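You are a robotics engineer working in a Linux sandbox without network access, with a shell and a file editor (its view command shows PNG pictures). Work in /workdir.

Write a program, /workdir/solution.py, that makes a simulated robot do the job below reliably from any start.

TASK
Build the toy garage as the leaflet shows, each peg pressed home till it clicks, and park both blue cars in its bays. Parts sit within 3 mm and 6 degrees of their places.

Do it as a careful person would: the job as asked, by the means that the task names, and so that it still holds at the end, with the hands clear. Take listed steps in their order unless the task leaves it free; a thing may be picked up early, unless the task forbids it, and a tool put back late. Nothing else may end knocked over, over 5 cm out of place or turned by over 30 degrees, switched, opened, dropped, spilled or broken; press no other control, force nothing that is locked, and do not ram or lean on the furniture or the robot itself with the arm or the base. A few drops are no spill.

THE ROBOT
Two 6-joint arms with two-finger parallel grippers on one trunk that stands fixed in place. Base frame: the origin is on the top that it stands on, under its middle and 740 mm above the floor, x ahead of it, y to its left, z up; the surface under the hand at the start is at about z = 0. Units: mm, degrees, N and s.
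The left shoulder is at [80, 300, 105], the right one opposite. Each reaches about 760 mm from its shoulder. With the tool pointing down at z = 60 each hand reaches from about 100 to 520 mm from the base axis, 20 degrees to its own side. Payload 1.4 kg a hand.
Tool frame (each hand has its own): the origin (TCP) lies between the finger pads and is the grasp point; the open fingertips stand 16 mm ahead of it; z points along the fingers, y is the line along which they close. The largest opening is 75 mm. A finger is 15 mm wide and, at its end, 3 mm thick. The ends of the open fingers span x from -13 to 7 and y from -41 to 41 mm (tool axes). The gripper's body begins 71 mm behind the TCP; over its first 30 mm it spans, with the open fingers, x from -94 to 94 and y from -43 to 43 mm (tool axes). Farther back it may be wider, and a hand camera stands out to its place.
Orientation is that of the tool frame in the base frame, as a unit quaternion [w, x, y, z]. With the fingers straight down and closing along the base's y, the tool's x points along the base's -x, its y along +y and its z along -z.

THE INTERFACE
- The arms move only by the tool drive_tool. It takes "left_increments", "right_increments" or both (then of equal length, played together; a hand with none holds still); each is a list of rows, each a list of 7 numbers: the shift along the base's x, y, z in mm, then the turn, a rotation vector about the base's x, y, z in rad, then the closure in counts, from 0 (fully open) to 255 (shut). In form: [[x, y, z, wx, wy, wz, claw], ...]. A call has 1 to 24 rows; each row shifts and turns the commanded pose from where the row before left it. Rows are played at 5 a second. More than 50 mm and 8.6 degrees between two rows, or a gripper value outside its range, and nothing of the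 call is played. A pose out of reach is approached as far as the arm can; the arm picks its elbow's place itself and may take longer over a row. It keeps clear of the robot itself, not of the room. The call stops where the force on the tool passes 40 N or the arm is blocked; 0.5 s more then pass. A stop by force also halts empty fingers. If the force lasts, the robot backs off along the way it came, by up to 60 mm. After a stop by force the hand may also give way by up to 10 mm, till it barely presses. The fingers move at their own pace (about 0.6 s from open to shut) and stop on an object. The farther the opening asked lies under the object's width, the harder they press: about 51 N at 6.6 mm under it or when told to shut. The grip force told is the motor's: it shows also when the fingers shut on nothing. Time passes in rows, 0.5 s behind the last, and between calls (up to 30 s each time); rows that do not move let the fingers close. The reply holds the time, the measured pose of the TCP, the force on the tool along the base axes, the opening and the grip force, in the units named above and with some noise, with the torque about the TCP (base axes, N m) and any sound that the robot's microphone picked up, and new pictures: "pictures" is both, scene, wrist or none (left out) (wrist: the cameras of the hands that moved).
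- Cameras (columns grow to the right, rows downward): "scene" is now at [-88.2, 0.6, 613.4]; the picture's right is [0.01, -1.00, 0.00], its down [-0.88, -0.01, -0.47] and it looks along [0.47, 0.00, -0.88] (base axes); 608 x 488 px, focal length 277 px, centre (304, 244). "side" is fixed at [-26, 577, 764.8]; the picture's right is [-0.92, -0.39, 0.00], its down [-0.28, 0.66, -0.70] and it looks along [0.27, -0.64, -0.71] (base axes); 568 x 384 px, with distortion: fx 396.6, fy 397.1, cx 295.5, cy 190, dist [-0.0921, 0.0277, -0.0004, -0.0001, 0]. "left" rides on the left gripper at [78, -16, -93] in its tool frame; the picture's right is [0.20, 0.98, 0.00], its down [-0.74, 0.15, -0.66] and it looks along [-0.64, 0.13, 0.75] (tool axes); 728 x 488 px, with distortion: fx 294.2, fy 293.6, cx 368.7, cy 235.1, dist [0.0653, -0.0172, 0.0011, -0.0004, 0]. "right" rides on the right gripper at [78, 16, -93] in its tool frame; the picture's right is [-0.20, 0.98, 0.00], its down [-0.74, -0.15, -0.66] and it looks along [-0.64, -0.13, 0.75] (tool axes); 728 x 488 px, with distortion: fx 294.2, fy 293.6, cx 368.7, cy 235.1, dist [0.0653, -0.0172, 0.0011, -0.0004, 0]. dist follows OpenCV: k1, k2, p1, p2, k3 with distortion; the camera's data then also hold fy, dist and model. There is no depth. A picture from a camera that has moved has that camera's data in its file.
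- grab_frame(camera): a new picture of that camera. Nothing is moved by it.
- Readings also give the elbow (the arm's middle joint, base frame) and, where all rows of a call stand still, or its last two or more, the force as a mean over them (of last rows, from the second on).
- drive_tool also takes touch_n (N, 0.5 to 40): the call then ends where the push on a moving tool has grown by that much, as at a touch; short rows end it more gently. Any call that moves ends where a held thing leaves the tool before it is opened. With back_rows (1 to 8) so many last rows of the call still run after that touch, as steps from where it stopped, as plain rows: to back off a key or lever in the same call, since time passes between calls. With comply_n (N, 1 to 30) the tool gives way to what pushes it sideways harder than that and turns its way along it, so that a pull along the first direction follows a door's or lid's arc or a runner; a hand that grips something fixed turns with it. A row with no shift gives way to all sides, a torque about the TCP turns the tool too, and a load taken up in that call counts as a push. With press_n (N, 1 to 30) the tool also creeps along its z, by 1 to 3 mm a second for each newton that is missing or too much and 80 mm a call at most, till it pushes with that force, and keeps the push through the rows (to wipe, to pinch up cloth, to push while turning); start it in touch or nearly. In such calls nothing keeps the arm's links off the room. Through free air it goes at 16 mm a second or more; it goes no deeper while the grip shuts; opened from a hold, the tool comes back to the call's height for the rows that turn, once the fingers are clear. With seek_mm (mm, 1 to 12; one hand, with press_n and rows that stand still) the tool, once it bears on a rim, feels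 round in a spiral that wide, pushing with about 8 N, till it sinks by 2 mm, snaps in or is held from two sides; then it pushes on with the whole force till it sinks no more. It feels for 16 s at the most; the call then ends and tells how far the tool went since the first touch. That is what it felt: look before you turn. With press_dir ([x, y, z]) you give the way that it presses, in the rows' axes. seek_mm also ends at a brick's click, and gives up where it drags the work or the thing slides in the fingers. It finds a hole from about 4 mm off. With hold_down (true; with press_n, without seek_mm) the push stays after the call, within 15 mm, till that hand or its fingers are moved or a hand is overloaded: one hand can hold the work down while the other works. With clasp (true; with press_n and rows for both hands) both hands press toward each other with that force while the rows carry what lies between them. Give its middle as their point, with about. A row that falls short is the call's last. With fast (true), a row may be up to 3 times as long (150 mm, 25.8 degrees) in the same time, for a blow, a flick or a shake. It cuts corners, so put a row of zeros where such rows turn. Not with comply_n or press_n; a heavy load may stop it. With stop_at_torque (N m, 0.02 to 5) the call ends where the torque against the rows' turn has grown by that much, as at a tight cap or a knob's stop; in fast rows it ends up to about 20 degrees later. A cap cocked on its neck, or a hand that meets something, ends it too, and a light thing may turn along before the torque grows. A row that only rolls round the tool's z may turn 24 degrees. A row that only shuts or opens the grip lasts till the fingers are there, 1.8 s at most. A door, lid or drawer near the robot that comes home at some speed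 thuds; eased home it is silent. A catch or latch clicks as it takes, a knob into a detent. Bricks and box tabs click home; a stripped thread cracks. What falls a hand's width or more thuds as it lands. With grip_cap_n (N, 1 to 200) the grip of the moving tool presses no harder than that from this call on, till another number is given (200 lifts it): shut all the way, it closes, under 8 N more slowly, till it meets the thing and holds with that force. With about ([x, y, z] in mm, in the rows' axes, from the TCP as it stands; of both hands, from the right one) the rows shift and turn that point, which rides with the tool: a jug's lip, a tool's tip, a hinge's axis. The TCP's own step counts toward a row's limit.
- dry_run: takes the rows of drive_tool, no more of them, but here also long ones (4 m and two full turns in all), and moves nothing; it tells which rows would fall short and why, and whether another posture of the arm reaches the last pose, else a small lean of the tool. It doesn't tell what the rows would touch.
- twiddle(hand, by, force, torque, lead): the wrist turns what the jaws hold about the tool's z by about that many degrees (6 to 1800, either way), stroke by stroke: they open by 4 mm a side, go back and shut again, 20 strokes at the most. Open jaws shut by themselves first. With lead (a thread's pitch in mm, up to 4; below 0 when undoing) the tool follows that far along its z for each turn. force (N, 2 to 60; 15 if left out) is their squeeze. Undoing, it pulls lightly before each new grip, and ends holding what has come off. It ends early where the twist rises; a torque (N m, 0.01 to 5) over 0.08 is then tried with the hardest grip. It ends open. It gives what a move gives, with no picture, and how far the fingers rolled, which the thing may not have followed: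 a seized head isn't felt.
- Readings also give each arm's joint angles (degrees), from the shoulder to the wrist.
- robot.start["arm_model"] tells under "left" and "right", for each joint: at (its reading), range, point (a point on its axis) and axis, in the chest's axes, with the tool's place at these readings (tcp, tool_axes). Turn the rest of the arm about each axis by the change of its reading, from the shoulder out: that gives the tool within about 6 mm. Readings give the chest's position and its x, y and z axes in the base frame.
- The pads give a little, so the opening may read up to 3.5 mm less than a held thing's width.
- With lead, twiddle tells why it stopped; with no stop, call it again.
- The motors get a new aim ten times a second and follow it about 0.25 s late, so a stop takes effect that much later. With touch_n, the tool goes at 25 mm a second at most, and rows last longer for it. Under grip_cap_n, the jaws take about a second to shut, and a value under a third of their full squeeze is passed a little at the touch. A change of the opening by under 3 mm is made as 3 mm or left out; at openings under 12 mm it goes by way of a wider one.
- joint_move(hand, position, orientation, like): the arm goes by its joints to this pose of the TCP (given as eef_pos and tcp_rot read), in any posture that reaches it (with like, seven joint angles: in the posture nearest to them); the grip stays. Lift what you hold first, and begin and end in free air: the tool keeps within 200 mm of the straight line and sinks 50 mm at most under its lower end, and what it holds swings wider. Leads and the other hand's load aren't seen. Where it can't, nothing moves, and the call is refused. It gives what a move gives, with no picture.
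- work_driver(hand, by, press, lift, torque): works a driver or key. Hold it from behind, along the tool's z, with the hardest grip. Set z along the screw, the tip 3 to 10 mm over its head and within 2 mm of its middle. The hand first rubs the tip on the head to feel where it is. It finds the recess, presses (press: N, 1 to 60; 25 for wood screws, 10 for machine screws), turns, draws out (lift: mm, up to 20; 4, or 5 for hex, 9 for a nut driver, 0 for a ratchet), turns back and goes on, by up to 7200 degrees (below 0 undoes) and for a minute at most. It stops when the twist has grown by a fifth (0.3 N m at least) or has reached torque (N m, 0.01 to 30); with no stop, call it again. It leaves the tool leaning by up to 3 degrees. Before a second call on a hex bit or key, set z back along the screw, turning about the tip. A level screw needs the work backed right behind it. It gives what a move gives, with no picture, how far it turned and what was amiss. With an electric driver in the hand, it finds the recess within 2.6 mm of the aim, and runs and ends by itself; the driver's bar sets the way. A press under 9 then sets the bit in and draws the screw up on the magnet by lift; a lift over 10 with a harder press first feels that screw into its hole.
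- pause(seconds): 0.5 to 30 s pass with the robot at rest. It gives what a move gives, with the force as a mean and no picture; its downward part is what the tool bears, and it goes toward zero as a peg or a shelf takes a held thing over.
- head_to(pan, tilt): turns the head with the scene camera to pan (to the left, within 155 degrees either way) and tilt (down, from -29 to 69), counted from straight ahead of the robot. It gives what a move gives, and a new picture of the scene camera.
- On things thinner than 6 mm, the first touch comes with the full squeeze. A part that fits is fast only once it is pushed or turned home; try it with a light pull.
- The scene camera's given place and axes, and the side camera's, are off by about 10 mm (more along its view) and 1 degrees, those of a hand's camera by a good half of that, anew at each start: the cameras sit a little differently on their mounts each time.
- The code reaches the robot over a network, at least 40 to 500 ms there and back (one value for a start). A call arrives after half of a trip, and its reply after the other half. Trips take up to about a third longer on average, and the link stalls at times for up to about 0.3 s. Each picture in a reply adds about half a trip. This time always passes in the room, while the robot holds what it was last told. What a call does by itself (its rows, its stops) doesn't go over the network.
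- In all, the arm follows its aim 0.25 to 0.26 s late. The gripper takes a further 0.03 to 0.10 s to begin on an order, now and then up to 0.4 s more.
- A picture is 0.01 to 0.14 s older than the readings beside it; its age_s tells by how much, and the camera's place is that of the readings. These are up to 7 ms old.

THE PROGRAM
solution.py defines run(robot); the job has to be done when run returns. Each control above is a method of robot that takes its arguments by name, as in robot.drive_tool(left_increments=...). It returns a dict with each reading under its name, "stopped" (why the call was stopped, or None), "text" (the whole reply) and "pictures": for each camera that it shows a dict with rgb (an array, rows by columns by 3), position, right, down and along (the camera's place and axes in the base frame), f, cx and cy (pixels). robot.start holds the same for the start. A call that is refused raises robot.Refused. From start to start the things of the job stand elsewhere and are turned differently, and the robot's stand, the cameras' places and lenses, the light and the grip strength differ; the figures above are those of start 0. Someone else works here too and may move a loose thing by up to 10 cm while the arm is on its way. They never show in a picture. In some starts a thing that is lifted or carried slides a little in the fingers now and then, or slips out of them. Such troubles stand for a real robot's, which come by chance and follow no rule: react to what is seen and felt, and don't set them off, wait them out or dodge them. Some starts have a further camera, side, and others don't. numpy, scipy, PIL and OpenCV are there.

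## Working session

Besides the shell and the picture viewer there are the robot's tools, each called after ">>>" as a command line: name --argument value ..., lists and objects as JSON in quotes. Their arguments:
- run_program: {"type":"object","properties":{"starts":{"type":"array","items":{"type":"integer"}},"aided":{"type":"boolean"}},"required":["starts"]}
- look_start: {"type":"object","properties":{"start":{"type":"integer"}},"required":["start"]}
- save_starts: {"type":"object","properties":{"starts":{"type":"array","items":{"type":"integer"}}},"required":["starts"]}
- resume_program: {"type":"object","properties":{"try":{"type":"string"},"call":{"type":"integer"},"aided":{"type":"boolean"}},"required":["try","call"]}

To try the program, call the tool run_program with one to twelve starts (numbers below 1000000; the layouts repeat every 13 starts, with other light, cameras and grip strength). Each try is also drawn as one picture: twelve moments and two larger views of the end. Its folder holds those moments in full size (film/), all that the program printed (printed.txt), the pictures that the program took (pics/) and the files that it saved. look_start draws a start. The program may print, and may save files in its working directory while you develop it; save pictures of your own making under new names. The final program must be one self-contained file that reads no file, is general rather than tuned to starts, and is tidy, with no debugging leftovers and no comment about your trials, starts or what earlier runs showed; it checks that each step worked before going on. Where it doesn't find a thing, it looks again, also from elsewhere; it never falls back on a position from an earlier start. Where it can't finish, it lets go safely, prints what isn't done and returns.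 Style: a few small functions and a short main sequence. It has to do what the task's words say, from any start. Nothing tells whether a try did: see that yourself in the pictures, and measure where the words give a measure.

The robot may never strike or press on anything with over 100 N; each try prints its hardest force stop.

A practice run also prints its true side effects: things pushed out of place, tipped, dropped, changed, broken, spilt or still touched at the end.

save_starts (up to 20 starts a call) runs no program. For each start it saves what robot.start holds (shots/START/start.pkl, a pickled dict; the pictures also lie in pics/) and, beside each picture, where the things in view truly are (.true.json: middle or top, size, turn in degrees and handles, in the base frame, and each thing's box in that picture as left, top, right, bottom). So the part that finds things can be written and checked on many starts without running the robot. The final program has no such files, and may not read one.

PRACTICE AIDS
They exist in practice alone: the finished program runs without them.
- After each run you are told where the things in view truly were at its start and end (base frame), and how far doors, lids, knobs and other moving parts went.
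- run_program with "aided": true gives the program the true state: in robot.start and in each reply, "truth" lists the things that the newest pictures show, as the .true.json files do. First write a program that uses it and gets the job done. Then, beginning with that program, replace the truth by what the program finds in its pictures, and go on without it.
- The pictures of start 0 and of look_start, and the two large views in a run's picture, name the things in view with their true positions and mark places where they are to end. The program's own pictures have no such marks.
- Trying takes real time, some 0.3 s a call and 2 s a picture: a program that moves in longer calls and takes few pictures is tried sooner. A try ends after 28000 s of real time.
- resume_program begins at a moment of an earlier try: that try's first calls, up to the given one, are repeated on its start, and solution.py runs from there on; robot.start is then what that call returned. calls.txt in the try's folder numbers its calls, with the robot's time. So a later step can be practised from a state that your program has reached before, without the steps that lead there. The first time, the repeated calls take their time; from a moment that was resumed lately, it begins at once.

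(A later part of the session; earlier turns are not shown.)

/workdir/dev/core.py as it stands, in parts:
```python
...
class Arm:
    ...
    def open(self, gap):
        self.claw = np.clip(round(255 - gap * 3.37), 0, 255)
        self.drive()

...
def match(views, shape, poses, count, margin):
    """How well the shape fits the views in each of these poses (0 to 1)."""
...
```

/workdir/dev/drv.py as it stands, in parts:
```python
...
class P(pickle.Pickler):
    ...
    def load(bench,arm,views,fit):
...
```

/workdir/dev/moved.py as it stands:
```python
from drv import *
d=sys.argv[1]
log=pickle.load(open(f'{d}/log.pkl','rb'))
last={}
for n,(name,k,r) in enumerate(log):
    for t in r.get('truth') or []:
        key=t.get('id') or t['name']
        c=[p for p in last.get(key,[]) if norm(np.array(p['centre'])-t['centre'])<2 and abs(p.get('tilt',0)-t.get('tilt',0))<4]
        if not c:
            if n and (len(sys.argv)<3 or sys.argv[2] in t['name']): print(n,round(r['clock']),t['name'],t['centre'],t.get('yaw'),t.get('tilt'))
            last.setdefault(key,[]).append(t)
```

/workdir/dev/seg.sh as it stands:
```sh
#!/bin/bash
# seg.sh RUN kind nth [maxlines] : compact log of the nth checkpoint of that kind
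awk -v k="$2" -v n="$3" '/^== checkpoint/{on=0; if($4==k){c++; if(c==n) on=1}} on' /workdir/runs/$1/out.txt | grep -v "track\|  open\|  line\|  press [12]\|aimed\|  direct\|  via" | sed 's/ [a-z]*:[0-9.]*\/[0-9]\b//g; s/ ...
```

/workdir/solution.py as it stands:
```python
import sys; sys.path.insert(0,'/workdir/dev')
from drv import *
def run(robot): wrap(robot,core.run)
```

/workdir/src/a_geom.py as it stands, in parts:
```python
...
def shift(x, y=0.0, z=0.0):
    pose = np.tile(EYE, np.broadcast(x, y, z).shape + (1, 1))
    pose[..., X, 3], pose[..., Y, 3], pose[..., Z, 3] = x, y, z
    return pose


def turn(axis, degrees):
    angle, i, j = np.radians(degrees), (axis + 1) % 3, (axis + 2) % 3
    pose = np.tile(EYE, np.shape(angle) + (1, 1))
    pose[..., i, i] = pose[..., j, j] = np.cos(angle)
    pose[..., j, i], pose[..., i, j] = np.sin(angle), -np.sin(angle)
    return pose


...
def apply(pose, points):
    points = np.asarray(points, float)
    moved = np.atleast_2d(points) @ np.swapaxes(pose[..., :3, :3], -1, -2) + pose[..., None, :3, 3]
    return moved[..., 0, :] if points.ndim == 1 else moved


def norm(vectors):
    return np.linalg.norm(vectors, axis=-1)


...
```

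View /workdir/runs/026_start52/film.png

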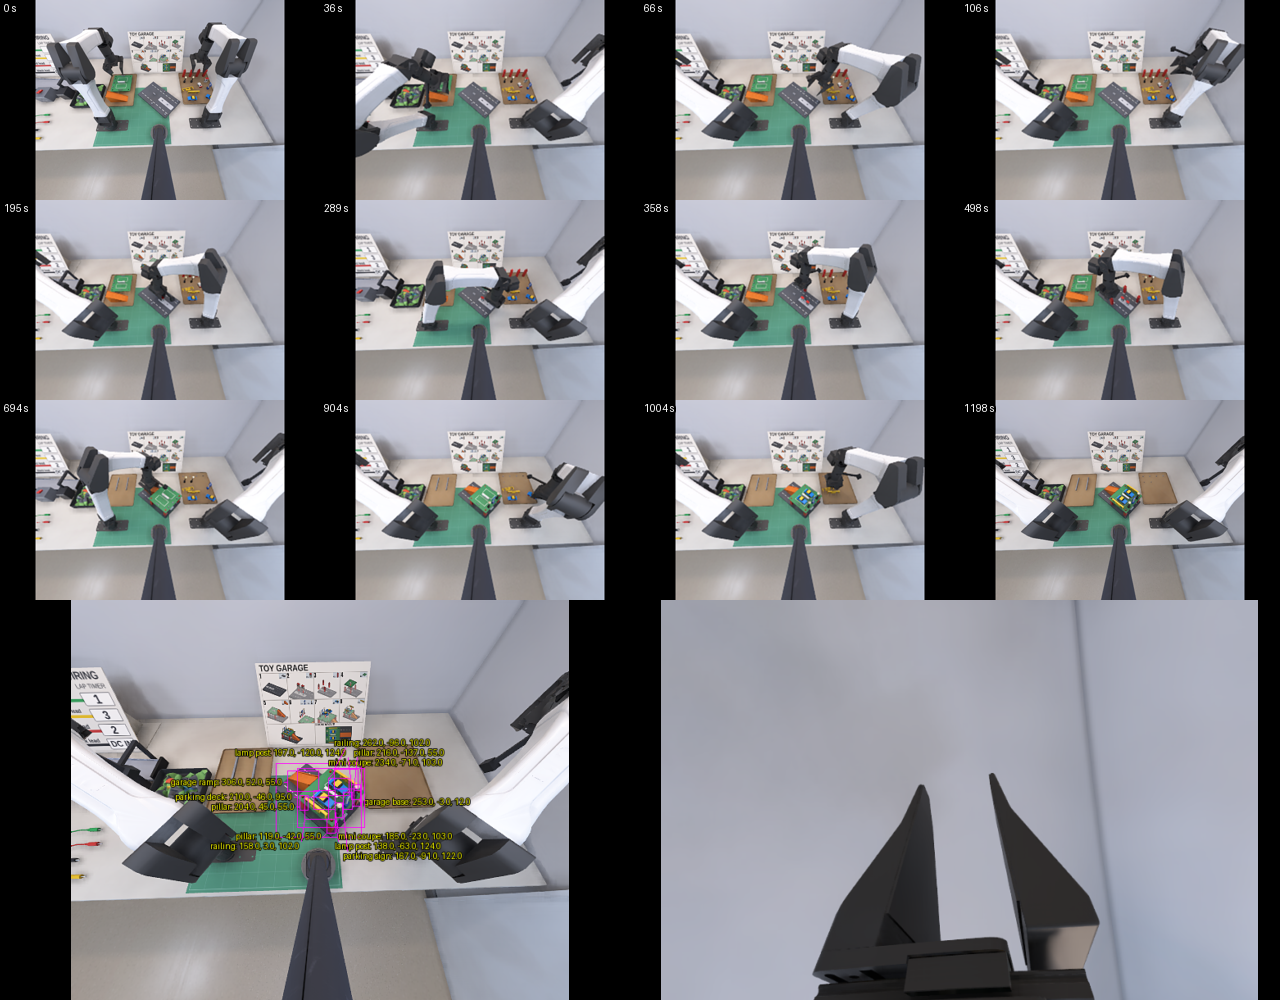

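```bash
cd /workdir; cat > dev/cars.py <<'EOF'
# true offsets of the cars at each 'parked' verdict
from drv import *
for d in sorted(glob.glob(f'/workdir/runs/{sys.argv[1]}_start*')):
    log=pickle.load(open(d+'/log.pkl','rb')); n=0; out=[]
    for l in open(d+'/out.txt'):
        m=re.match(r' +\[(\d+)\] look',l)
        if m: n=int(m[1])
        if l.startswith('  parked'):
            v=[float(x) for x in re.findall(r'-?\d+\.\d*',l)]; T=log[n][2]['truth']; dk=[t for t in T if t['name']=='parking deck']
            if not dk: continue
            D=shift(*dk[0]['centre'])@turn(Z,dk[0]['yaw']); c=[(apply(inv(D),np.array(t['centre'])),(t['yaw']-dk[0]['yaw']+180)%360-180) for t in T if t['name']=='mini coupe']
            out.append(f"   {n} fit {v[0]:.2f} seen {v[1]:.1f},{v[2]:.1f},{v[3]:.1f} {v[6]:.1f}d | true "+' '.join(f'({p[0]:.1f},{p[1]:.1f} {a:.0f}d)' for p,a in c if norm(p[:2])<60)+(' ASKEW' if np.hypot(v[1],v[2])>2.2 or norm(np.array(v[4:]))>4.5 else ''))
    print(d[-7:]); print('\n'.join(out))
EOF
cd dev; python cars.py 026; cd ..; grep -B4 "has missed\|met something" runs/026_start*/out.txt | grep -v "track\|^--" | sed 's/runs.026_start//; s/.out.txt//' | cut -c1-150
```

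```text
start52
   544 fit 0.82 seen -0.9,0.0,-0.9 0.3d | true (-0.6,-33.9 -1d)
   579 fit 0.85 seen -0.2,0.1,-0.7 0.8d | true (0.6,33.9 0d) (-0.6,-33.9 -1d)
   683 fit 0.87 seen -0.3,0.1,-0.3 -0.2d | true (-0.8,34.0 1d) (-1.3,-34.6 0d)
   686 fit 0.86 seen -0.0,0.4,-0.2 0.8d | true (-0.8,34.0 1d) (-1.3,-34.6 0d)
start53
   743 fit 0.90 seen 1.8,0.6,-0.8 1.5d | true (1.9,35.1 2d)
   782 fit 0.85 seen -0.9,0.7,-0.6 0.9d | true (-1.3,-33.2 1d) (1.9,35.1 2d)
   925 fit 0.82 seen 2.9,0.7,0.0 1.7d | true (-0.4,-33.5 1d) (2.6,33.9 2d) ASKEW
   959 fit 0.87 seen 0.4,0.7,-0.4 -0.2d | true (-0.4,-33.5 1d) (-0.3,34.8 0d)
   965 fit 0.83 seen 0.7,0.7,-0.2 -0.1d | true (-0.4,-33.5 1d) (-0.3,34.8 0d)
   968 fit 0.86 seen 0.2,-0.1,0.1 0.6d | true (-0.4,-33.5 1d) (-0.3,34.8 0d)
start54
   762 fit 0.88 seen 0.5,0.0,-0.4 -1.9d | true (0.2,34.4 -2d)
   797 fit 0.87 seen -0.4,0.1,-0.6 -1.3d | true (0.2,34.4 -2d) (-1.3,-33.5 -2d)
   970 fit 0.81 seen -0.2,-0.1,0.1 -1.4d | true (0.2,34.4 -2d) (-1.3,-33.5 -2d)
   973 fit 0.78 seen 0.2,0.0,0.2 -1.8d | true (0.2,34.4 -2d) (-1.3,-33.5 -2d)
start55
   817 fit 0.86 seen -1.5,-0.8,-1.0 -0.9d | true (-1.4,33.9 0d)
   848 fit 0.87 seen -0.7,0.4,-1.1 0.4d | true (-0.8,-33.5 0d) (-1.4,33.9 0d)
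   1017 fit 0.88 seen -0.1,0.3,-0.6 -0.4d | true (-0.8,-33.5 0d) (-1.4,33.9 0d)
   1020 fit 0.85 seen -0.4,0.1,-0.4 0.1d | true (-0.8,-33.5 0d) (-1.4,33.9 0d)
start56
   712 fit 0.86 seen 0.6,-0.0,-0.4 0.2d | true (0.6,34.0 0d)
   743 fit 0.81 seen -3.5,-0.1,-0.1 0.7d | true (0.6,34.0 0d) (-2.6,-34.0 1d) ASKEW
   779 fit 0.84 seen 1.4,5.5,-0.5 0.6d | true (0.6,34.0 0d) (0.5,-29.0 0d) ASKEW
   819 fit 0.77 seen 0.3,0.6,-0.3 1.4d | true (0.6,34.0 0d) (-0.6,-34.0 1d)
   954 fit 0.81 seen 0.2,-0.1,-0.3 1.0d | true (1.0,34.0 1d) (0.0,-34.0 2d)
   959 fit 0.82 seen 0.2,-0.5,0.5 0.1d | true (1.0,34.0 1d) (0.0,-34.0 2d)
start57
   791 fit 0.87 seen -0.4,-0.2,-0.6 -1.1d | true (0.4,34.1 -1d)
   874 fit 0.83 seen 0.2,0.2,-0.5 -0.1d | true (0.3,33.1 -1d) (0.6,-34.1 0d)
   954 fit 0.82 seen 0.3,0.5,0.1 -0.2d | true (0.4,34.1 -1d) (0.7,-33.1 0d)
   957 fit 0.80 seen 0.2,0.4,0.1 -0.9d | true (0.4,34.1 -1d) (0.7,-33.1 0d)
start58
   686 fit 0.89 seen 0.5,4.8,-0.5 -0.1d | true (-0.3,38.1 1d) ASKEW
   724 fit 0.85 seen -0.3,-0.4,0.6 -1.2d | true (-0.9,33.0 -1d)
   760 fit 0.88 seen -0.6,-0.6,-0.7 0.5d | true (-0.9,33.0 0d) (-1.0,-34.2 1d)
   898 fit 0.86 seen -0.0,-0.0,0.4 -0.8d | true (0.0,34.1 0d) (-0.0,-34.1 1d)
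   901 fit 0.81 seen 0.1,-0.3,0.2 0.3d | true (0.0,34.1 0d) (-0.0,-34.1 1d)
start60
   739 fit 0.86 seen -0.2,0.5,-0.5 -0.9d | true (0.0,-33.8 -1d)
   815 fit 0.87 seen 0.5,0.2,-0.8 -0.2d | true (-0.9,-34.2 -1d) (-0.0,33.8 0d)
   949 fit 0.80 seen 0.5,0.2,0.5 0.5d | true (-0.9,-34.2 -1d) (-0.0,33.8 0d)
   952 fit 0.86 seen -0.1,0.0,-0.0 -0.7d | true (-0.9,-34.2 -1d) (-0.0,33.8 0d)
start61
   549 fit 0.82 seen 0.5,0.6,-0.3 -0.3d | true (1.4,34.7 0d)
   750 fit 0.87 seen -0.1,0.2,-0.3 0.7d | true (1.4,34.7 0d) (1.0,-33.2 1d)
   918 fit 0.84 seen 0.4,0.1,0.4 0.8d | true (1.4,34.7 0d) (1.0,-33.2 1d)
   921 fit 0.84 seen 0.3,0.5,-0.1 -0.1d | true (1.4,34.7 0d) (1.0,-33.2 1d)
start63
   772 fit 0.84 seen -0.3,-0.2,-0.6 0.8d | true (-0.2,-34.4 1d)
   805 fit 0.86 seen -0.0,-0.3,-0.5 -0.0d | true (-0.8,34.2 0d) (-0.4,-33.4 1d)
   987 fit 0.86 seen 0.2,0.1,-0.3 0.6d | true (0.4,33.4 0d) (0.8,-34.2 1d)
   990 fit 0.84 seen -0.1,-0.3,-0.6 0.7d | true (0.4,33.4 0d) (0.8,-34.2 1d)
54-  line [-5.32  1.13 -3.44 -0.55 -0.67  0.1 ] [-0.3  1.3  0.4]
54-    [591] look left [ 1.43  2.48 -0.63 -0.22 -0.1  -0.21] car:0.80/128 sign:0.99/105 tray:0.85/33
54-  line [ 3.05 -0.84  2.49  0.17  0.47  0.2 ] [-1.3  4.3 -1.1]
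54:the left hand has met something
57-    [704] look right [ 0.14  0.22 -0.23  0.21 -0.79  0.15] car:0.87/79
57-  line [-1.02  1.64 -1.05 -0.41  0.08  0.46] [-0.3  0.3  0.6]
57-  at grasp [-0.46  0.47 -0.42 -0.5   0.16 -0.83] [-0.4 -0.8  0.1]
57-  gap 42.9 32 [-0.2 -0.9  0.4]
57:the right hand has missed
58-  line [-1.23 -0.2  -0.87 -0.44 -0.31 -0.09] [-0.1 -0.2  1.4]
58-    [642] look left [-0.27 -2.01 -3.42 -0.    0.57 -0.13] car:0.83/112
58-  line [-1.33  2.76 -2.97 -0.68 -0.1   0.45] [ 0.7 -1.5  6.3]
58:the left hand has met something
60-    [518] look left [-0.24 -0.48 -0.83  0.48 -0.17  0.15] ramp:0.96/110
60-  line [-4.75 -1.22  1.07 -0.31 -0.38  0.41] [-1.4  1.2 -0.7]
60-  at grasp [ 1.62 -0.37  0.07 -1.01  0.55 -0.6 ] [ 1.1 -0.7 -1.1]
60-  gap 49.7 48 [ 0.1  0.6 -1. ]
60:the left hand has missed
61-    [580] look left [-1.55  1.06  3.64  0.18  0.53 -0.3 ] car:0.81/113
61-  line [ 0.47  0.97 -0.63  0.03  0.17 -0.07] [-0.8  1.5 -0.5]
61-  at grasp [ 0.47  0.97 -0.63  0.03  0.17 -0.07] [-0.8  1.5 -0.5]
61-  gap 42.0 32 [ 0.9  1.  -0.2]
61:the left hand has missed
61-    [606] look left [ 0.98 -0.11  1.06 -0.19 -0.35 -0.24] car:0.91/70
61-  line [-0.07  0.59 -0.01 -0.13 -0.15  0.02] [-1.2  1.9 -1.4]
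61-  at grasp [-0.07  0.59 -0.01 -0.13 -0.15  0.02] [-1.2  1.9 -1.4]
61-  gap 43.0 32 [-0.6  1.  -1.2]
61:the left hand has missed
61-    [630] look left [ 0.53  1.06  2.18 -0.37 -0.48 -0.36] car:0.91/80
61-  line [-0.82  1.17 -0.38 -0.   -0.14 -0.04] [-0.3  2.1 -0.4]
61-  at grasp [-0.82  1.17 -0.38 -0.   -0.14 -0.04] [-0.3  2.1 -0.4]
61-  gap 43.5 32 [ 0.5  0.6 -1.2]
61:the left hand has missed
63-    [479] load right 0.76 slid [ 1.19 -0.12 -0.12 -0.16 -0.32  0.12] truth-mine [-0.58 -1.53 -1.62] tilt 28/28
63-  open 23.0 23
63-    [483] look left [-0.82  0.82 -1.9  -0.65  0.96 -0.23] deck:1.00/105
63-  line [15.92  8.71 -9.75 -3.06  3.62 -2.1 ] [-0.7  8.4 -1. ]
63:the left hand has met something
```

```bash
cd /workdir; dev/seg.sh 026_start58 car 2 40; dev/seg.sh 026_start61 car 2 40;  cd dev; python moved.py ../runs/026_start58 "mini coupe" | head -20
```

```text
== checkpoint 647 car cpu 114 clock 1046.5
pick car [182.6 -1.93 15.78] left (np.int64(31), np.int64(44)) [-0.02 -0.02 -1. ]
 [653] look left [0.31 -0.04 0.11 0.37 0.33 -0.27] car:0.89/130 railing:0.98/145 
 [656] look left [1.06 1.1 0. 0.13 0.17 0.12] car:0.88/138 railing:0.97/141 
 at grasp [0.8 0.5 0.12 -0.13 -0.43 0.24] [0.6 0. 1.6]
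 gap 30.8 31 [-0.5 -0.2 0. ]
 [664] load left 0.84 slid [-1.1 0.26 0.39 0.06 0.53 0.16] truth-mine [-0.07 3.45 0.22] tilt 0/1
seat left [0. -0.01 -1. ] [-1.1 -0.27 25.38 -0.25 179.47 0.09]
 watcher 210 [-227.87 -220.17 112.69] 1.0 0.43
 [671] look right [-0.33 -0.67 0.49 0.05 0.37 -0.11] deck:0.79/258 sign:0.99/133 lamp:0.97/92 lamp:0.95/118
 [672] look left [0.24 1.31 -0.38 -0.12 0.32 -0.03] deck:0.63/187 sign:1.00/12 lamp:0.98/50
 [672] load left 0.83 slid [-1.07 0.24 0.4 -0.07 0.92 0.22] truth-mine [-0.28 -1.12 1.12] tilt 1/1
 cross 0.84 [4.96 5.37 -0.56] [0.25 0.98 1.41]
 [672] load left 0.84 slid [-1.07 0.24 0.4 -0.07 0.92 0.22] truth-mine [0.72 -1.3 -0.29] tilt 1/1
 off [2.3 -1.13 29.29] [0.24 -0.48 0.26]
 [675] look right [-0.42 -0.66 0.55 -0.09 0.04 0.01] deck:0.78/217 sign:0.97/133 lamp:0.96/89 lamp:0.91/118
 [676] look left [-1.05 -0.39 1.81 0.22 0.09 -0.13] deck:0.63/197 sign:1.00/17 lamp:0.95/66
 [676] load left 0.84 slid [-1.18 0.28 0.49 -0.53 0.9 -0.08] truth-mine [-0.15 -1.35 2.24] tilt 1/0
 cross 0.79 [2.48 3.07 -0.1 ] [0.09 0.8 1.13]
 [676] load left 0.79 slid [-1.18 0.28 0.49 -0.53 0.9 -0.08] truth-mine [0.65 -1.37 1.11] tilt 1/0
 off [0.33 -2.37 6.89] [-0.41 -0.29 0.52]
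 pecked [-0.4 -0.79 -0.98] [-2.1 0.5 1.7]
 [686] look left [-0.87 0.87 1.28 -0.07 -0.01 0.09] deck:0.71/214 lamp:1.00/29
 parked 0.888563023791991 [0.49 4.75 -0.5 0.06 0.05 -0.11]
a car stands askew
== checkpoint 549 car cpu 119 clock 938.1
pick car [240.59 -460.03 16.98] right (np.int64(31), np.int64(44)) [0.01 0.01 -1. ]
 [553] look right [0.9 -0.26 -0.32 0.11 0.59 0.08] car:0.89/132 railing:0.97/149 railing:0.93/168 
 [556] look right [1.25 0.11 -0.73 -0.03 0.08 -0.07] car:0.88/111 railing:0.97/155 railing:0.98/187 
 at grasp [1.26 -0.75 -1.19 0.22 -0.04 -0.19] [-1.3 2. 4.3]
 gap 31.0 31 [0.3 -0.9 2.2]
 [567] load right 0.82 slid [-0.16 -0.38 -0.31 -0.19 0.48 0.4 ] truth-mine [1.13 -3.62 -1.15] tilt 0/1
hand over 32 [61.18 -26.64 122.09 46.76 3.03 -35.48]
 [572] load right 0.78 slid [-0.21 -0.45 -0.19 0.22 0.23 0.48] truth-mine [1.95 0.51 -0.39] tilt 35/36
 [577] look left [5.39 -0.92 -4.54 -0.95 1.02 0.18] car:0.87/67
 [580] look left [-1.55 1.06 3.64 0.18 0.53 -0.3 ] car:0.81/113
 at grasp [0.47 0.97 -0.63 0.03 0.17 -0.07] [-0.8 1.5 -0.5]
 gap 42.0 32 [0.9 1. -0.2]
the left hand has missed
663 1069 mini coupe [190.0, 1.0, 49.0] -90.0 1
666 1075 mini coupe [335.0, 319.0, 132.0] -94.0 1
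674 1088 mini coupe [333.0, 318.0, 111.0] -94.0 1
677 1092 mini coupe [333.0, 319.0, 108.0] -93.0 1
681 1100 mini coupe [333.0, 320.0, 103.0] -94.0 2
683 1102 mini coupe [338.0, 320.0, 103.0] -94.0 0
702 1132 mini coupe [338.0, 320.0, 135.0] -94.0 0
711 1146 mini coupe [333.0, 320.0, 112.0] -95.0 1
739 1192 mini coupe [-1.0, -112.0, 13.0] 7.0 0
742 1195 mini coupe [-1.0, -111.0, 44.0] 7.0 1
745 1202 mini coupe [292.0, 286.0, 283.0] -23.0 45
747 1206 mini coupe [269.0, 328.0, 130.0] -94.0 1
750 1210 mini coupe [266.0, 327.0, 112.0] -94.0 1
752 1214 mini coupe [265.0, 326.0, 109.0] -94.0 0
755 1220 mini coupe [266.0, 327.0, 103.0] -94.0 2
```

```bash
cd /workdir && ls && wc -l src/*.py && cat build.py && cat src/j_main.py
```

```text
build.py
dev
mont.py
pics
runs
shots
solution.py
src
start0
tmp
    91 src/a_geom.py
   205 src/b_parts.py
   222 src/c_arm.py
   272 src/d_view.py
   183 src/e_find.py
   167 src/f_room.py
   203 src/g_plan.py
   186 src/h_survey.py
   478 src/i_skills.py
    90 src/j_main.py
  2097 total
import glob,sys,re
src=''.join(open(f).read() for f in sorted(glob.glob('/workdir/src/?_*.py')))
open('/workdir/dev/core.py','w').write(src)
if len(sys.argv)>1:
    out=''.join(l for l in src.splitlines(True) if not l.rstrip().endswith('#dbg'))
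    open('/workdir/solution.py' if sys.argv[1]=='x' else sys.argv[1],'w').write(out.rstrip()+'\n')
# ---------------------------------------------------------------- the job

def on_deck(x, y):
    return shift(x - 61, y, 90)


MISHAPS = (Trouble, ValueError)  # the latter: a fit or a plan that has nothing to go by

# The leaflet's steps: a kind of part and its seats on the base.
STEPS = [(PUMP, [shift(x, 0, 14) for x in (-85, -37)]),
         (PILLAR, [shift(x, y, 14) for x in (-122, 0) for y in (-68, 68)]),
         (DECK, [shift(-61, 0, 84)]),
         (RAMP, [shift(76.1, 0, 14)]),
         (SIGN, [on_deck(-62, 0)]),
         (LAMP, [on_deck(-62, y) for y in (-41, 41)]),
         (CAR, [on_deck(0, y) for y in (-34, 34)]),
         (RAIL, [on_deck(0, y) for y in (-73, 73)])]


def jobs(bench):
    """The seats that are still empty, in the leaflet's order; within a step, the far ones first."""
    built = np.array([part.place[:3, 3] for part in bench.parts if part.carrier is bench.base] + [np.zeros(3)])
    return [(shape, seat) for shape, seats in STEPS for seat in sorted(seats, key=lambda s: -(bench.base.pose @ s)[X, 3])
            if norm(built - seat[:3, 3]).min() > 10]


def check_cars(bench):
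    """Looks once more at the cars, which nothing holds in their bays."""
    for car in [part for part in bench.parts if part.shape is CAR]:
        for view in look_anywhere(bench, car.centre, []):
            check_car(bench, view, car, car.place)


def look_round(bench):
    """Surveys the table, a second and a third time if need be."""
    for _ in range(2):
        try:
            return survey(bench)
        except MISHAPS as mishap:
            print(mishap)
    return survey(bench)


def build(bench):
    """Mounts one part after the other, recovering from mishaps."""
    trouble, checked = None, False
    while not checked:
        left = len(jobs(bench))
        try:
            if trouble:
                recover(bench, trouble)
            if left:
                dbg_mark(bench, jobs(bench)[0][0].name)  #dbg
                mount(bench, *jobs(bench)[0])
            else:
                check_cars(bench)
                checked = True
            trouble, bench.mishaps, bench.tried = None, 0, []
        except MISHAPS as mishap:
            print(mishap)
            dbg_trace(mishap)  #dbg
            trouble, bench.mishaps, bench.patience = mishap, bench.mishaps + 1, bench.patience - 1
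            if bench.mishaps > 8 or not bench.patience:
                raise


def withdraw(bench):
    """Lays down what is still held and takes both hands away from the garage."""
    for arm in sorted(bench.arms, key=lambda arm: -abs(arm.lagging - arm.parked).max()):
        for _ in range(3):
            try:
                get_clear(bench, arm)
                if arm.load:
                    set_aside(bench, arm)
                bench.park(arm)
                break
            except MISHAPS as mishap:
                print(mishap)


def run(robot):
    bench = Bench(robot)
    try:
        look_round(bench)
        build(bench)
        print('The garage is built and both cars are parked.')
    except MISHAPS as trouble:
        print(f'Giving up: {trouble}. Not in place:', ', '.join(shape.name for shape, _ in jobs(bench)) if bench.base else 'all')
    if bench.base:
        withdraw(bench)
```

```bash
cd /workdir && cat src/i_skills.py
```

```text
# ---------------------------------------------------------------- handling parts

HELD = np.array([3, 0.5, 3, 0.7, 4, 0.7])
STILL_HELD = np.array([0.7, 0.4, 0.7, 0.5, 1, 0.5])
SEEN_HELD = np.array([3, 2, 3, 1, 3, 1])
RESTING = np.array([1, 1, 1, 0.7, 0.7, 1.5])
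SLIDING = np.array([1.5, 1.5, 0.01, 0.01, 0.01, 1])
PARKED_CAR = np.array([3, 3, 0.5, 0.3, 0.3, 4])
ASTRAY = np.array([3, 3, 3, 0.6, 0.6, 0.6])


class Gone(Trouble):
    """A part is not where or how it was taken to be, and has to be looked for again."""

    def __init__(self, part, sign='is not where it was'):
        super().__init__(f'a {part.shape.name} {sign}')
        self.part = part


def agreement(found):
    """Above zero if the outlines were mostly found."""
    return sum((share - 0.45) * count for part, (share, count) in found.items() if part.shape not in TRAYS)


def bearings(bench, view, marks, rough=False):
    """Corrects the reckoning of the arm that took the view, and the marks' places, by the best of several fits.

    Returns the share found of each mark's outline, and the number of samples looked for.
    """
    shown = [part for part in marks if view.shows(apply(part.pose, part.shape.points[:60])).mean() > 0.1]
    doubts = {part: FIXED if part.carrier else SLIDING if part.shape in (BASE, *TRAYS) else RESTING for part in shown}
    solid, places, fits = [part for part in shown if part.shape not in TRAYS] or shown, [part.place for part in shown], []

    def restore(slack, fitted=places):
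        view.place(slack)
        for part, place in zip(shown, fitted):
            part.place = place

    def fit(slack, reaches, spread=None):
        restore(slack)
        if spread:
            align(view, solid, spread)
        found = adjust([view], doubts, bench.parts, reaches, slack=ASTRAY)
        close, sought = sum(Sighting(view, part, bench.parts, 2).closeness for part in solid)
        fits.append(((close - norm(view.slack / ASTRAY) ** 2 / 6) / (sought + 1), found, view.slack, [part.place for part in shown]))

    if not shown:
        return {}
    fit(np.zeros(6), (6, 4, 2.5, 2))
    fit(np.zeros(6), (20, 14, 9, 6, 4, 2.5, 2))
    if rough:
        fit(np.zeros(6), (12, 8, 5, 3, 2), [5, 5, 5, 1, 1, 1])
    for nearer in (-6, 6):
        fit(max(fits, key=first)[2] + np.r_[nearer * view.arm.camera[:3, Z], 0, 0, 0], (14, 9, 6, 4, 2.5, 2))
    _, found, slack, fitted = max(fits, key=first)
    restore(slack, fitted)
    dbg_view(bench, view, found)  #dbg
    if agreement(found) > 0:
        view.arm.drift, places = view.tool @ inv(view.arm.pose) @ view.arm.drift, fitted
    restore(np.zeros(6), places)
    return found


def check_load(bench, arm, views=(), doubts=STILL_HELD):
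    """Finds how the part sits in the hand, from the views or else from a new one of the hand's own camera."""
    load, views, spread = arm.load, views or [bench.look(arm)], HELD
    if any(view.arm is arm for view in views):
        slid = load.place @ arm.grasp
        load.place = twist(np.r_[slid[:3, 3], rotvec(slid)] * [1, 0, 1, 0, 1, 0]) @ inv(arm.grasp)
    else:
        doubts = spread = SEEN_HELD
    fit = arm.gap > 1.5 and track(views, load, doubts, spread, bench.parts)
    dbg_load(bench, arm, views, fit)  #dbg
    if fit < 0.4:
        raise Gone(load)


def opening(bench, arm, tool, gap):
    """How wide to open for a grasp: wider than needed, where there is room for it."""
    q, other = arm.solve(tool @ BACK_OFF, LEAN), bench.other(arm).lagging
    room = np.array([bench.clearance(arm, q, hand_balls(gap + 6 * k), 0, other=other).min() for k in range(6)])
    return min(75, gap + 6 * max(0, (np.minimum.accumulate(room) > min(room[0], 2.5) - 0.5).sum() - 3))


def sight(bench, arm, part, marks, rough):
    """Makes sure where the part lies from the hand that is to take it."""
    view = bench.look(arm)
    found = bearings(bench, view, marks, rough)
    if part.carrier:
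        if agreement(found) < 0 and found[part][1] > 25:
            track([view], part, SEEN_HELD, SEEN_HELD * [1, 1, 1, 1, 3, 1], bench.parts)
            raise Trouble(f'the {arm.name} hand does not see what it is to take')
    elif track([view], part, LOOSE / 2, LOOSE, bench.parts) < 0.5:
        raise Gone(part)
    for mark, (share, count) in found.items():
        if count > 80 and share < 0.2 and mark.shape in KIT and mark is not part and not bench.mishaps:
            raise Gone(mark.carrier or mark)


def take(bench, arm, part, grip, marks):
    """Brings the open hand round the part, looking twice on the way, and shuts it."""
    grasp, width, arm.leeway = grip
    arm.open(opening(bench, arm, part.pose @ grasp, arm.leeway))
    dbg('  open', arm.gap, arm.leeway)  #dbg
    bench.travel(arm, arm.solve(part.pose @ grasp @ BACK_OFF[3], LEAN), min(part.lowest, 4))
    for rough, ahead, allowed in ((True, BACK_OFF[1], 4), (False, EYE, 2.5)):
        sight(bench, arm, part, marks, rough)
        if not rough:
            arm.settle(part.pose @ grasp @ BACK_OFF[1], (0, 0, 10), [2.5, 2.5, 4, 4, 4, 4], tries=2)
        arm.line(part.pose @ grasp @ ahead)
        dbg('  line', six(inv(part.pose @ grasp @ ahead) @ arm.pose), arm.force)  #dbg
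        if norm(arm.force) > TOUCH and norm((inv(part.pose @ grasp @ ahead) @ arm.pose)[:3, 3]) > allowed + 1.5:
            arm.line(arm.pose @ BACK_OFF[2], must=False)
            raise Trouble(f'the {arm.name} hand has met something')
    arm.settle(part.pose @ grasp, (0, 0, 5), [1.5, 1.5, 1.5, 3, 3, 3])
    dbg('  at grasp', six(inv(part.pose @ grasp) @ arm.pose), arm.force)  #dbg
    arm.relax()
    place = inv(arm.pose) @ part.pose
    arm.shut()
    dbg('  gap', arm.gap, width, arm.force)  #dbg
    if not max(1.5, 0.6 * width - 1) < arm.gap < width + 1:
        let_go(arm)
        raise Trouble(f'the {arm.name} hand has missed') if part.carrier else Gone(part)
    arm.load, arm.grasp, part.carrier, part.place = part, grasp, arm, place


def let_go(arm):
    """Opens the hand a little and draws it back."""
    arm.load = None
    arm.open(arm.leeway)
    arm.line(arm.pose @ BACK_OFF[3], must=False)


def fetch(bench, shape, seat):
    """Picks up whichever loose part of that kind suits the seat best, but first one that lies on the garage."""
    loose = [part for part in bench.parts if part.shape is shape and not part.carrier]
    if not loose:
        raise Trouble(f'no {shape.name} is to be seen')
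    part, arm, grip = choose_pick(bench, [part for part in loose if part.lowest > 10] or loose, bench.base.pose @ seat)
    dbg('pick', part.shape.name, part.centre, arm.name, grip[1:], (part.pose @ grip[0])[:3, 2])  #dbg
    bench.park(bench.other(arm))
    part.source = part.pose
    bench.tried.append((arm, part.pose @ grip[0]))
    marks = [mark for mark in bench.parts if norm(mark.centre - part.centre) < max(130, mark.shape.radius + 30)]
    take(bench, arm, part, grip, marks)
    arm.line(raised(arm.pose, 35), must=False)
    check_load(bench, arm, doubts=HELD / 2)
    return part


def hand_over(bench, part, grip, posture):
    giver, taker = part.carrier, bench.other(part.carrier)
    dbg('hand over', grip[1], posture)  #dbg
    bench.park(taker)
    bench.travel(giver, posture)
    check_load(bench, giver)
    take(bench, taker, part, grip, [part])
    let_go(giver)
    bench.park(giver)
    check_load(bench, taker, doubts=HELD / 2)


def pass_on(bench, part, seat):
    """Passes the part from hand to hand till it is held so that it can be seated. Returns the seat, turned to suit."""
    for hand_overs in (3, 2, 1, 0):
        arm = part.carrier
        direct = seat_costs(bench, arm, part, bench.base.pose @ seat, inv(part.place)[None], np.array([arm.leeway]))[:, 0]
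        dbg('  direct', arm.name, direct)  #dbg
        if direct.min() < HAND_OVER_COST + 1 or not hand_overs:
            break
        costs = costs_to_go(bench, part, bench.base.pose @ seat, hand_overs - 1)[int(arm is bench.arms[0])]
        costs += GRASPS[part.shape].meeting(inv(part.place), arm.leeway) + bench.rng.random(len(costs)) * bench.mishaps
        cost, grip, posture = choose_hand_over(bench, part, costs)
        dbg('  via', costs.min(), cost)  #dbg
        if cost >= direct.min():
            break
        hand_over(bench, part, grip, posture)
    if not np.isfinite(direct.min()):
        raise Gone(part, 'cannot be seated as it is held')
    return seat @ part.shape.turns[direct.argmin()]


def set_aside(bench, arm):
    """Lays what the hand holds back where it came from or on a free spot near it, if need be as it hangs."""
    part, count = arm.load, 2000
    hanging = shift(*-part.centre[:2], -part.lowest) @ part.pose
    kinds = bench.rng.integers(len(part.shape.rests) + 1, size=count)
    spots = bench.rng.uniform([130, bench.middle - 420, 4], [430, bench.middle + 420, 4], (count, 3))
    poses = shift(*spots.T) @ turn(Z, bench.rng.uniform(0, 360, count)) @ np.array([hanging, *part.shape.rests])[kinds]
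    poses[0], kinds[0] = raised(part.source, 2), 1
    costs = norm(poses[:, :3, 3] - part.source[:3, 3]) / 100 + 20 * (kinds == 0)
    for other in bench.parts:
        if other is not part:
            room = np.minimum(other.shape.solids.distance(apply(inv(other.pose) @ poses, part.shape.points[:90])).min(1),
                              part.shape.solids.distance(apply(inv(poses) @ other.pose, other.shape.points[:40])).min(1))
            costs += 10 * np.maximum((1.5 if other.shape in TRAYS else 12) - room, 0)
    corners = apply(poses, part.shape.box)
    feet = np.min([norm(corners[..., :2] - a.foot[:2, 3]).min(1) - 100 for a in bench.arms], 0)
    costs += 10 * np.maximum(20 - np.minimum(feet, bench.room.distance(apply(poses, part.shape.points[:90])).min(1)), 0) * (
        np.arange(count) > 0)
    tools = poses @ inv(part.place)
    costs += stop_costs(bench, arm, part, tools, np.full(count, arm.leeway), 2)[0]
    if not np.isfinite(costs.min()):
        raise Trouble(f'there is no room to lay the {part.shape.name} down')
    bench.park(bench.other(arm))
    bench.travel(arm, arm.solve(raised(tools[costs.argmin()], 35), LEAN))
    for height in range(20, -10, -4):
        if arm.force[Z] < 3:
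            arm.line(raised(tools[costs.argmin()], height), must=False)
    arm.relax()
    part.attach(None)
    let_go(arm)


def push(arm, tool, point, forces):
    """Pushes ever harder, straight down, from that pose of the tool. Tells whether something has snapped home."""
    q = arm.solve(tool)
    try:
        for force in forces:
            if 'snap' not in arm.heard and norm(arm.force) < 31:
                arm.drive([q + arm.sag + strain(arm.frames(q), apply(tool, point), -force * UPRIGHT)], 2)
                dbg('  press', force, apply(arm.pose, point) - apply(tool, point), arm.force)  #dbg
    except Trouble as stop:
        print(stop)
    arm.drive([q + arm.sag])
    return 'snap' in arm.heard


PEG_HEIGHT = {PUMP: 9, PILLAR: 10, DECK: 12, RAMP: 9, SIGN: 9, LAMP: 9, RAIL: 8, CAR: 2}
STAND_OFF = 3
SHOULDER = np.eye(6)[1]


class Seating:
    """Bringing a held part into its seat. bias: by how much the seat is taken to be off where it is seen."""

    def __init__(self, bench, part, seat):
        self.bench, self.part, self.seat, self.arm, self.bias = bench, part, seat, part.carrier, np.zeros(3)
        self.contact, self.lookers, self.presses = PEG_HEIGHT[part.shape], [self.arm], 0
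        self.marks = [p for p in bench.parts if bench.base in (p, p.carrier) and (p.place[Z, 3] > 80) == (seat[Z, 3] > 85)]

    @property
    def home(self):
        """The tool's pose when the part is seated."""
        return shift(*self.bias) @ self.bench.base.pose @ self.seat @ inv(self.part.place)

    @property
    def point(self):
        """The socket, in the tool's frame."""
        return apply(self.part.place, self.part.shape.socket)

    @property
    def socket(self):
        return apply(self.arm.pose, self.point)

    @property
    def off(self):
        """How far the socket is from its place."""
        return self.socket - apply(self.home, self.point)

    def look(self, rough=False):
        views = [self.bench.look(arm) for arm in self.lookers]
        views = [view for view in views if agreement(bearings(self.bench, view, self.marks, rough)) > 5]
        if not views:
            raise Gone(self.bench.base)
        check_load(self.bench, self.arm, views[-1:])
        if len(views) > 1:
            self.cross_check(*views)
        dbg('  off', self.off, rotvec(self.arm.pose @ inv(self.home)))  #dbg

    def cross_check(self, watching, own):
        """Puts the socket where the two views agree, each counting little along its own line of sight."""
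        seen, others = Part(self.part.shape, self.part.pose), [part for part in self.bench.parts if part is not self.part]
        fit = track([watching], seen, ASTRAY, ASTRAY, others)
        if fit > 0.55:
            sights = unit(np.array([view.pose[:3, 3] for view in (watching, own)]) - self.socket)
            theirs, mine = np.eye(3) - 0.95 * sights[:, None] * sights[..., None]
            miss = apply(seen.pose, self.part.shape.socket) - self.socket
            self.arm.drift = shift(*np.linalg.solve(theirs + mine, theirs @ miss)) @ self.arm.drift
            dbg('      cross', round(fit, 2), miss, np.linalg.solve(theirs + mine, theirs @ miss))  #dbg
        dbg_load(self.bench, self.arm, [watching], fit)  #dbg

    def call_watcher(self):
        """Has the other hand look on from another side; for the deck, which hides its seat, that hand alone looks."""
        bench, watcher, socket = self.bench, self.bench.other(self.arm), self.socket
        postures, costs = bench.outlooks(watcher, socket, 30, self.arm.lagging)
        if len(postures):
            watcher.open(75)
            lens, cameras = bench.look(watcher), watcher.frames(postures)[-1] @ watcher.camera
            around = bench.rng.permutation(np.concatenate([apply(mark.pose, mark.shape.points) for mark in self.marks]))
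            around = around[norm(around - socket) < self.part.shape.radius + 70]
            points = np.r_[apply(self.part.pose, self.part.shape.points[:50]), around[:50]]
            framed = lens.free[lens.index(apply(inv(cameras), points))] > 160
            own = unit(apply(self.arm.pose, self.arm.camera[:3, 3]) - socket)
            costs += 3 * (unit(cameras[:, :3, 3] - socket) @ own) ** 2 + abs(postures - watcher.lagging).sum(1) / 400
            costs -= bench.clearance(watcher, postures, bench.laden(watcher), -50, other=self.arm.lagging) / 8
            costs -= 12 * framed.mean(1)
            best = min(np.argsort(costs)[:120], key=lambda k: costs[k] - 12 * (
                framed[k] & bench.unhidden(self.arm, points, cameras[k, :3, 3])).mean())
            dbg('  watcher', len(postures), cameras[best, :3, 3] - socket, framed[best].mean(), bench.unhidden(self.arm, points, cameras[best, :3, 3]).mean())  #dbg
            bench.travel(watcher, postures[best], 30)
            self.lookers = [watcher] if self.part.shape is DECK else [watcher, self.arm]

    def approach(self):
        """Comes to stand just over the seat; the ramp comes from the side, to keep off the deck."""
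        aside = shift(*self.bench.base.pose[:3, X] * 16 * (self.part.shape is RAMP))
        self.bench.travel(self.arm, self.arm.solve(aside @ raised(self.home, self.contact + 28), LEAN))
        if self.part.shape is DECK or self.bench.mishaps:
            self.call_watcher()
        self.look(rough=True)
        self.arm.line(raised(self.home, self.contact + STAND_OFF + 2.5))

    def lift(self):
        """Takes the part off whatever it touches."""
        self.arm.line(raised(self.arm.pose, max(self.contact + STAND_OFF + 2 - self.off[Z], 4)))

    def aim(self):
        """Lines the socket up on the arc that the shoulder alone will take it. Returns its rise per degree."""
        if self.off[Z] < self.contact + 1 or self.arm.force[Z] > TOUCH:
            self.lift()
        arc = jacobian(self.arm.frames(self.arm.lagging), self.socket)[1]
        slant, lean = arc[:2] / arc[Z], min(2, 55 / self.part.shape.radius)
        goal = shift(*slant * (STAND_OFF + self.contact * (self.part.shape is CAR)), self.contact + STAND_OFF) @ self.home
        self.arm.settle(goal, self.point, [0.45, 0.45, 1.5, 1.3 * lean, 1.3 * lean, 0.8 * lean], slant, 4)
        dbg('  aimed', self.bias, self.off, rotvec(self.arm.pose @ inv(self.home)))  #dbg
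        return arc[Z]

    def lower(self, height):
        """Aims, then brings the socket down toward that height by the shoulder."""
        arm, rise = self.arm, self.aim()
        strokes = np.linspace(0, (height - self.off[Z]) / rise, 5)[:, None]
        arm.drive(arm.q + arm.sag + SHOULDER * (arm.friction(arm.q) + strokes), 2)
        dbg('  pecked', self.off, arm.force)  #dbg

    def jiggle(self):
        """Rubs the part round on what it has landed on, and looks where that has left it."""
        arm = self.arm
        circle = turn(Z, np.arange(0, 720, 45))[:, :3, X] * min(2.2, 1 + 0.3 * arm.force[Z])
        arm.drive([*[arm.aim + strain(arm.frames(arm.q), self.socket, force) for force in circle], arm.aim])
        dbg('  jiggled', self.off, arm.force)  #dbg
        if self.off[Z] > self.contact - 4:
            self.look()

    def press(self):
        """Pushes the part down its peg. Tells whether it is home: the deck, which has no catch, when it is low enough."""
        self.bias = self.bias + (self.off - np.clip(self.off, -0.7, 0.7)) * [1, 1, 0]
        self.arm.line(self.home)
        dbg('  down', self.off, self.arm.force)  #dbg
        if self.part.shape is DECK:
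            push(self.arm, self.home, self.point, (6, 12))
            self.look()
            return (self.off + self.bias)[Z] < 4 and norm(rotvec(self.arm.pose @ inv(self.home))) < 2.5
        self.presses += 1
        return push(self.arm, self.home, self.point, (10, 17, 22, 27, 31, 35, 39))

    def search(self, tries):
        """Tries where the peg most likely is, by what is seen and by where the part has landed so far."""
        sight = unit(apply(self.lookers[-1].pose, self.lookers[-1].camera[:3, 3]) - self.socket)
        pegs = self.bench.rng.normal(size=(2000, 4)) @ np.r_[0.6 * np.eye(3), [1.7 / len(self.lookers) * sight]]
        near, odds = abs(pegs[:, None, :2] - pegs[:300, :2]).max(2) < 0.9, np.ones(len(pegs))
        for k in range(tries):
            self.bias = np.average(pegs, 0, odds * near[:, (odds @ near).argmax()]) * (k > 0)
            self.look()
            self.lower(self.contact - 6)
            misses = [self.off + self.bias - pegs]
            if self.off[Z] > self.contact - 4:
                self.jiggle()
                misses.append(self.off + self.bias - pegs)
            if self.off[Z] < self.contact - 3 and self.press():
                return True
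            odds *= np.where(abs(np.array(misses)[..., :2]).max(2).min(0) < 1, 0.25, 1)
            odds *= np.exp(-(misses[-1][:, Z] - self.contact) ** 2 / 2) + 0.05
            self.lift()
            if self.presses > 1:
                raise Gone(self.part, 'goes down without a click')
        return False

    def press_home(self):
        self.approach()
        if self.lookers == [self.arm]:
            if self.search(2):
                return
            self.arm.line(raised(self.arm.pose, 6))
            self.call_watcher()
            self.look(rough=True)
        if not self.search(6):
            raise Gone(self.part, 'does not go home')

    def set_down(self):
        self.approach()
        self.look()
        self.lower(-2)
        self.arm.relax()


def check_car(bench, view, car, seat):
    """Counts the car as parked if it is seen to stand well within its bay."""
    bearings(bench, view, [part for part in bench.parts if part.carrier is bench.base and part.shape is not CAR
                           and part.place[Z, 3] > 80], True)
    car.carrier, car.place = bench.base, seat
    fit = track([view], car, PARKED_CAR, PARKED_CAR, bench.parts)
    off = inv(seat) @ car.place
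    dbg('  parked', fit, six(off))  #dbg
    if fit < 0.5 or norm(off[:2, 3]) > 2.2 or norm(rotvec(off)) > 4.5:
        car.attach(None)
        raise Gone(car) if fit < 0.5 else Trouble('a car stands askew')
    car.place = seat


def mount(bench, shape, seat):
    """Brings one part of that kind into the seat."""
    part = next((arm.load for arm in bench.arms if arm.load), None) or fetch(bench, shape, seat)
    seat = pass_on(bench, part, seat)
    arm, seating = part.carrier, Seating(bench, part, seat)
    dbg('seat', arm.name, seating.home[:3, 2], six(inv(part.place)))  #dbg
    arm.heard = ''
    try:
        seating.set_down() if shape is CAR else seating.press_home()
    except Trouble:
        if 'snap' not in arm.heard:
            raise
    if shape is CAR:
        part.attach(None)
        let_go(arm)
        check_car(bench, bench.look(arm), part, seat)
    else:
        part.carrier, part.place = bench.base, seat
        let_go(arm)


def refind_base(bench):
    """Looks for the base again, with all that is built on it."""
    base, views = bench.base, []
    top = max([90] + [part.centre[Z] + part.shape.size[Z] / 2 for part in bench.parts if part.carrier is base])
    for target in apply(base.pose, [(90, 0, 14), (0, 50, 14), (0, -50, 14), (-60, 0, 14)]):
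        views += look_anywhere(bench, target, views, top)
    cue = next((part for part in bench.parts if part.shape is DECK and part.carrier is base), base)
    local = inv(base.pose) @ cue.pose
    found = candidates(views, cue.shape, cue.centre - 220, cue.centre + 220, local[Z, 3])
    if not found or found[0][0] < 0.4:
        raise Trouble('the base is not to be seen')
    place = max(found[0][1].place @ turn(Z, [0, 180]), key=lambda pose: pose[:3, X] @ cue.pose[:3, X]) @ inv(local)
    base.place = raised(place, -place[Z, 3])
    adjust(views, {cue: FIXED, base: FLAT}, bench.parts, (12, 8, 5, 3, 2), slack=ASTRAY / 2)


def get_clear(bench, arm):
    """Draws a hand back that is close to something."""
    if bench.clearance(arm, arm.lagging[None], bench.laden(arm), other=bench.other(arm).lagging)[0] < 12:
        arm.line(raised(arm.pose, 25) if arm.load else arm.pose @ BACK_OFF[2], must=False)


def recover(bench, trouble):
    """Gets the hands free and the picture of the table right again."""
    gone = getattr(trouble, 'part', None)
    for arm in bench.arms:
        if arm.load:
            arm.drive(still=3)
            if arm.gap < 1.5:
                gone, arm.load = arm.load, None
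                gone.attach(None)
        if not arm.load and arm.claw == 255:
            arm.open(arm.leeway)
    for arm in sorted(bench.arms, key=lambda arm: bool(arm.load)):
        get_clear(bench, arm)
        if arm.load and (arm.load is gone or bench.mishaps % 3 == 0):
            set_aside(bench, arm)
    if gone is bench.base:
        refind_base(bench)
    elif gone in bench.parts:
        bench.parts.remove(gone)
    if missing(bench):
        search(bench, [], (gone or bench.base).centre * [1, 1, 0])
    for arm in bench.arms:
        if bench.other(arm).load:
            bench.park(arm)
```

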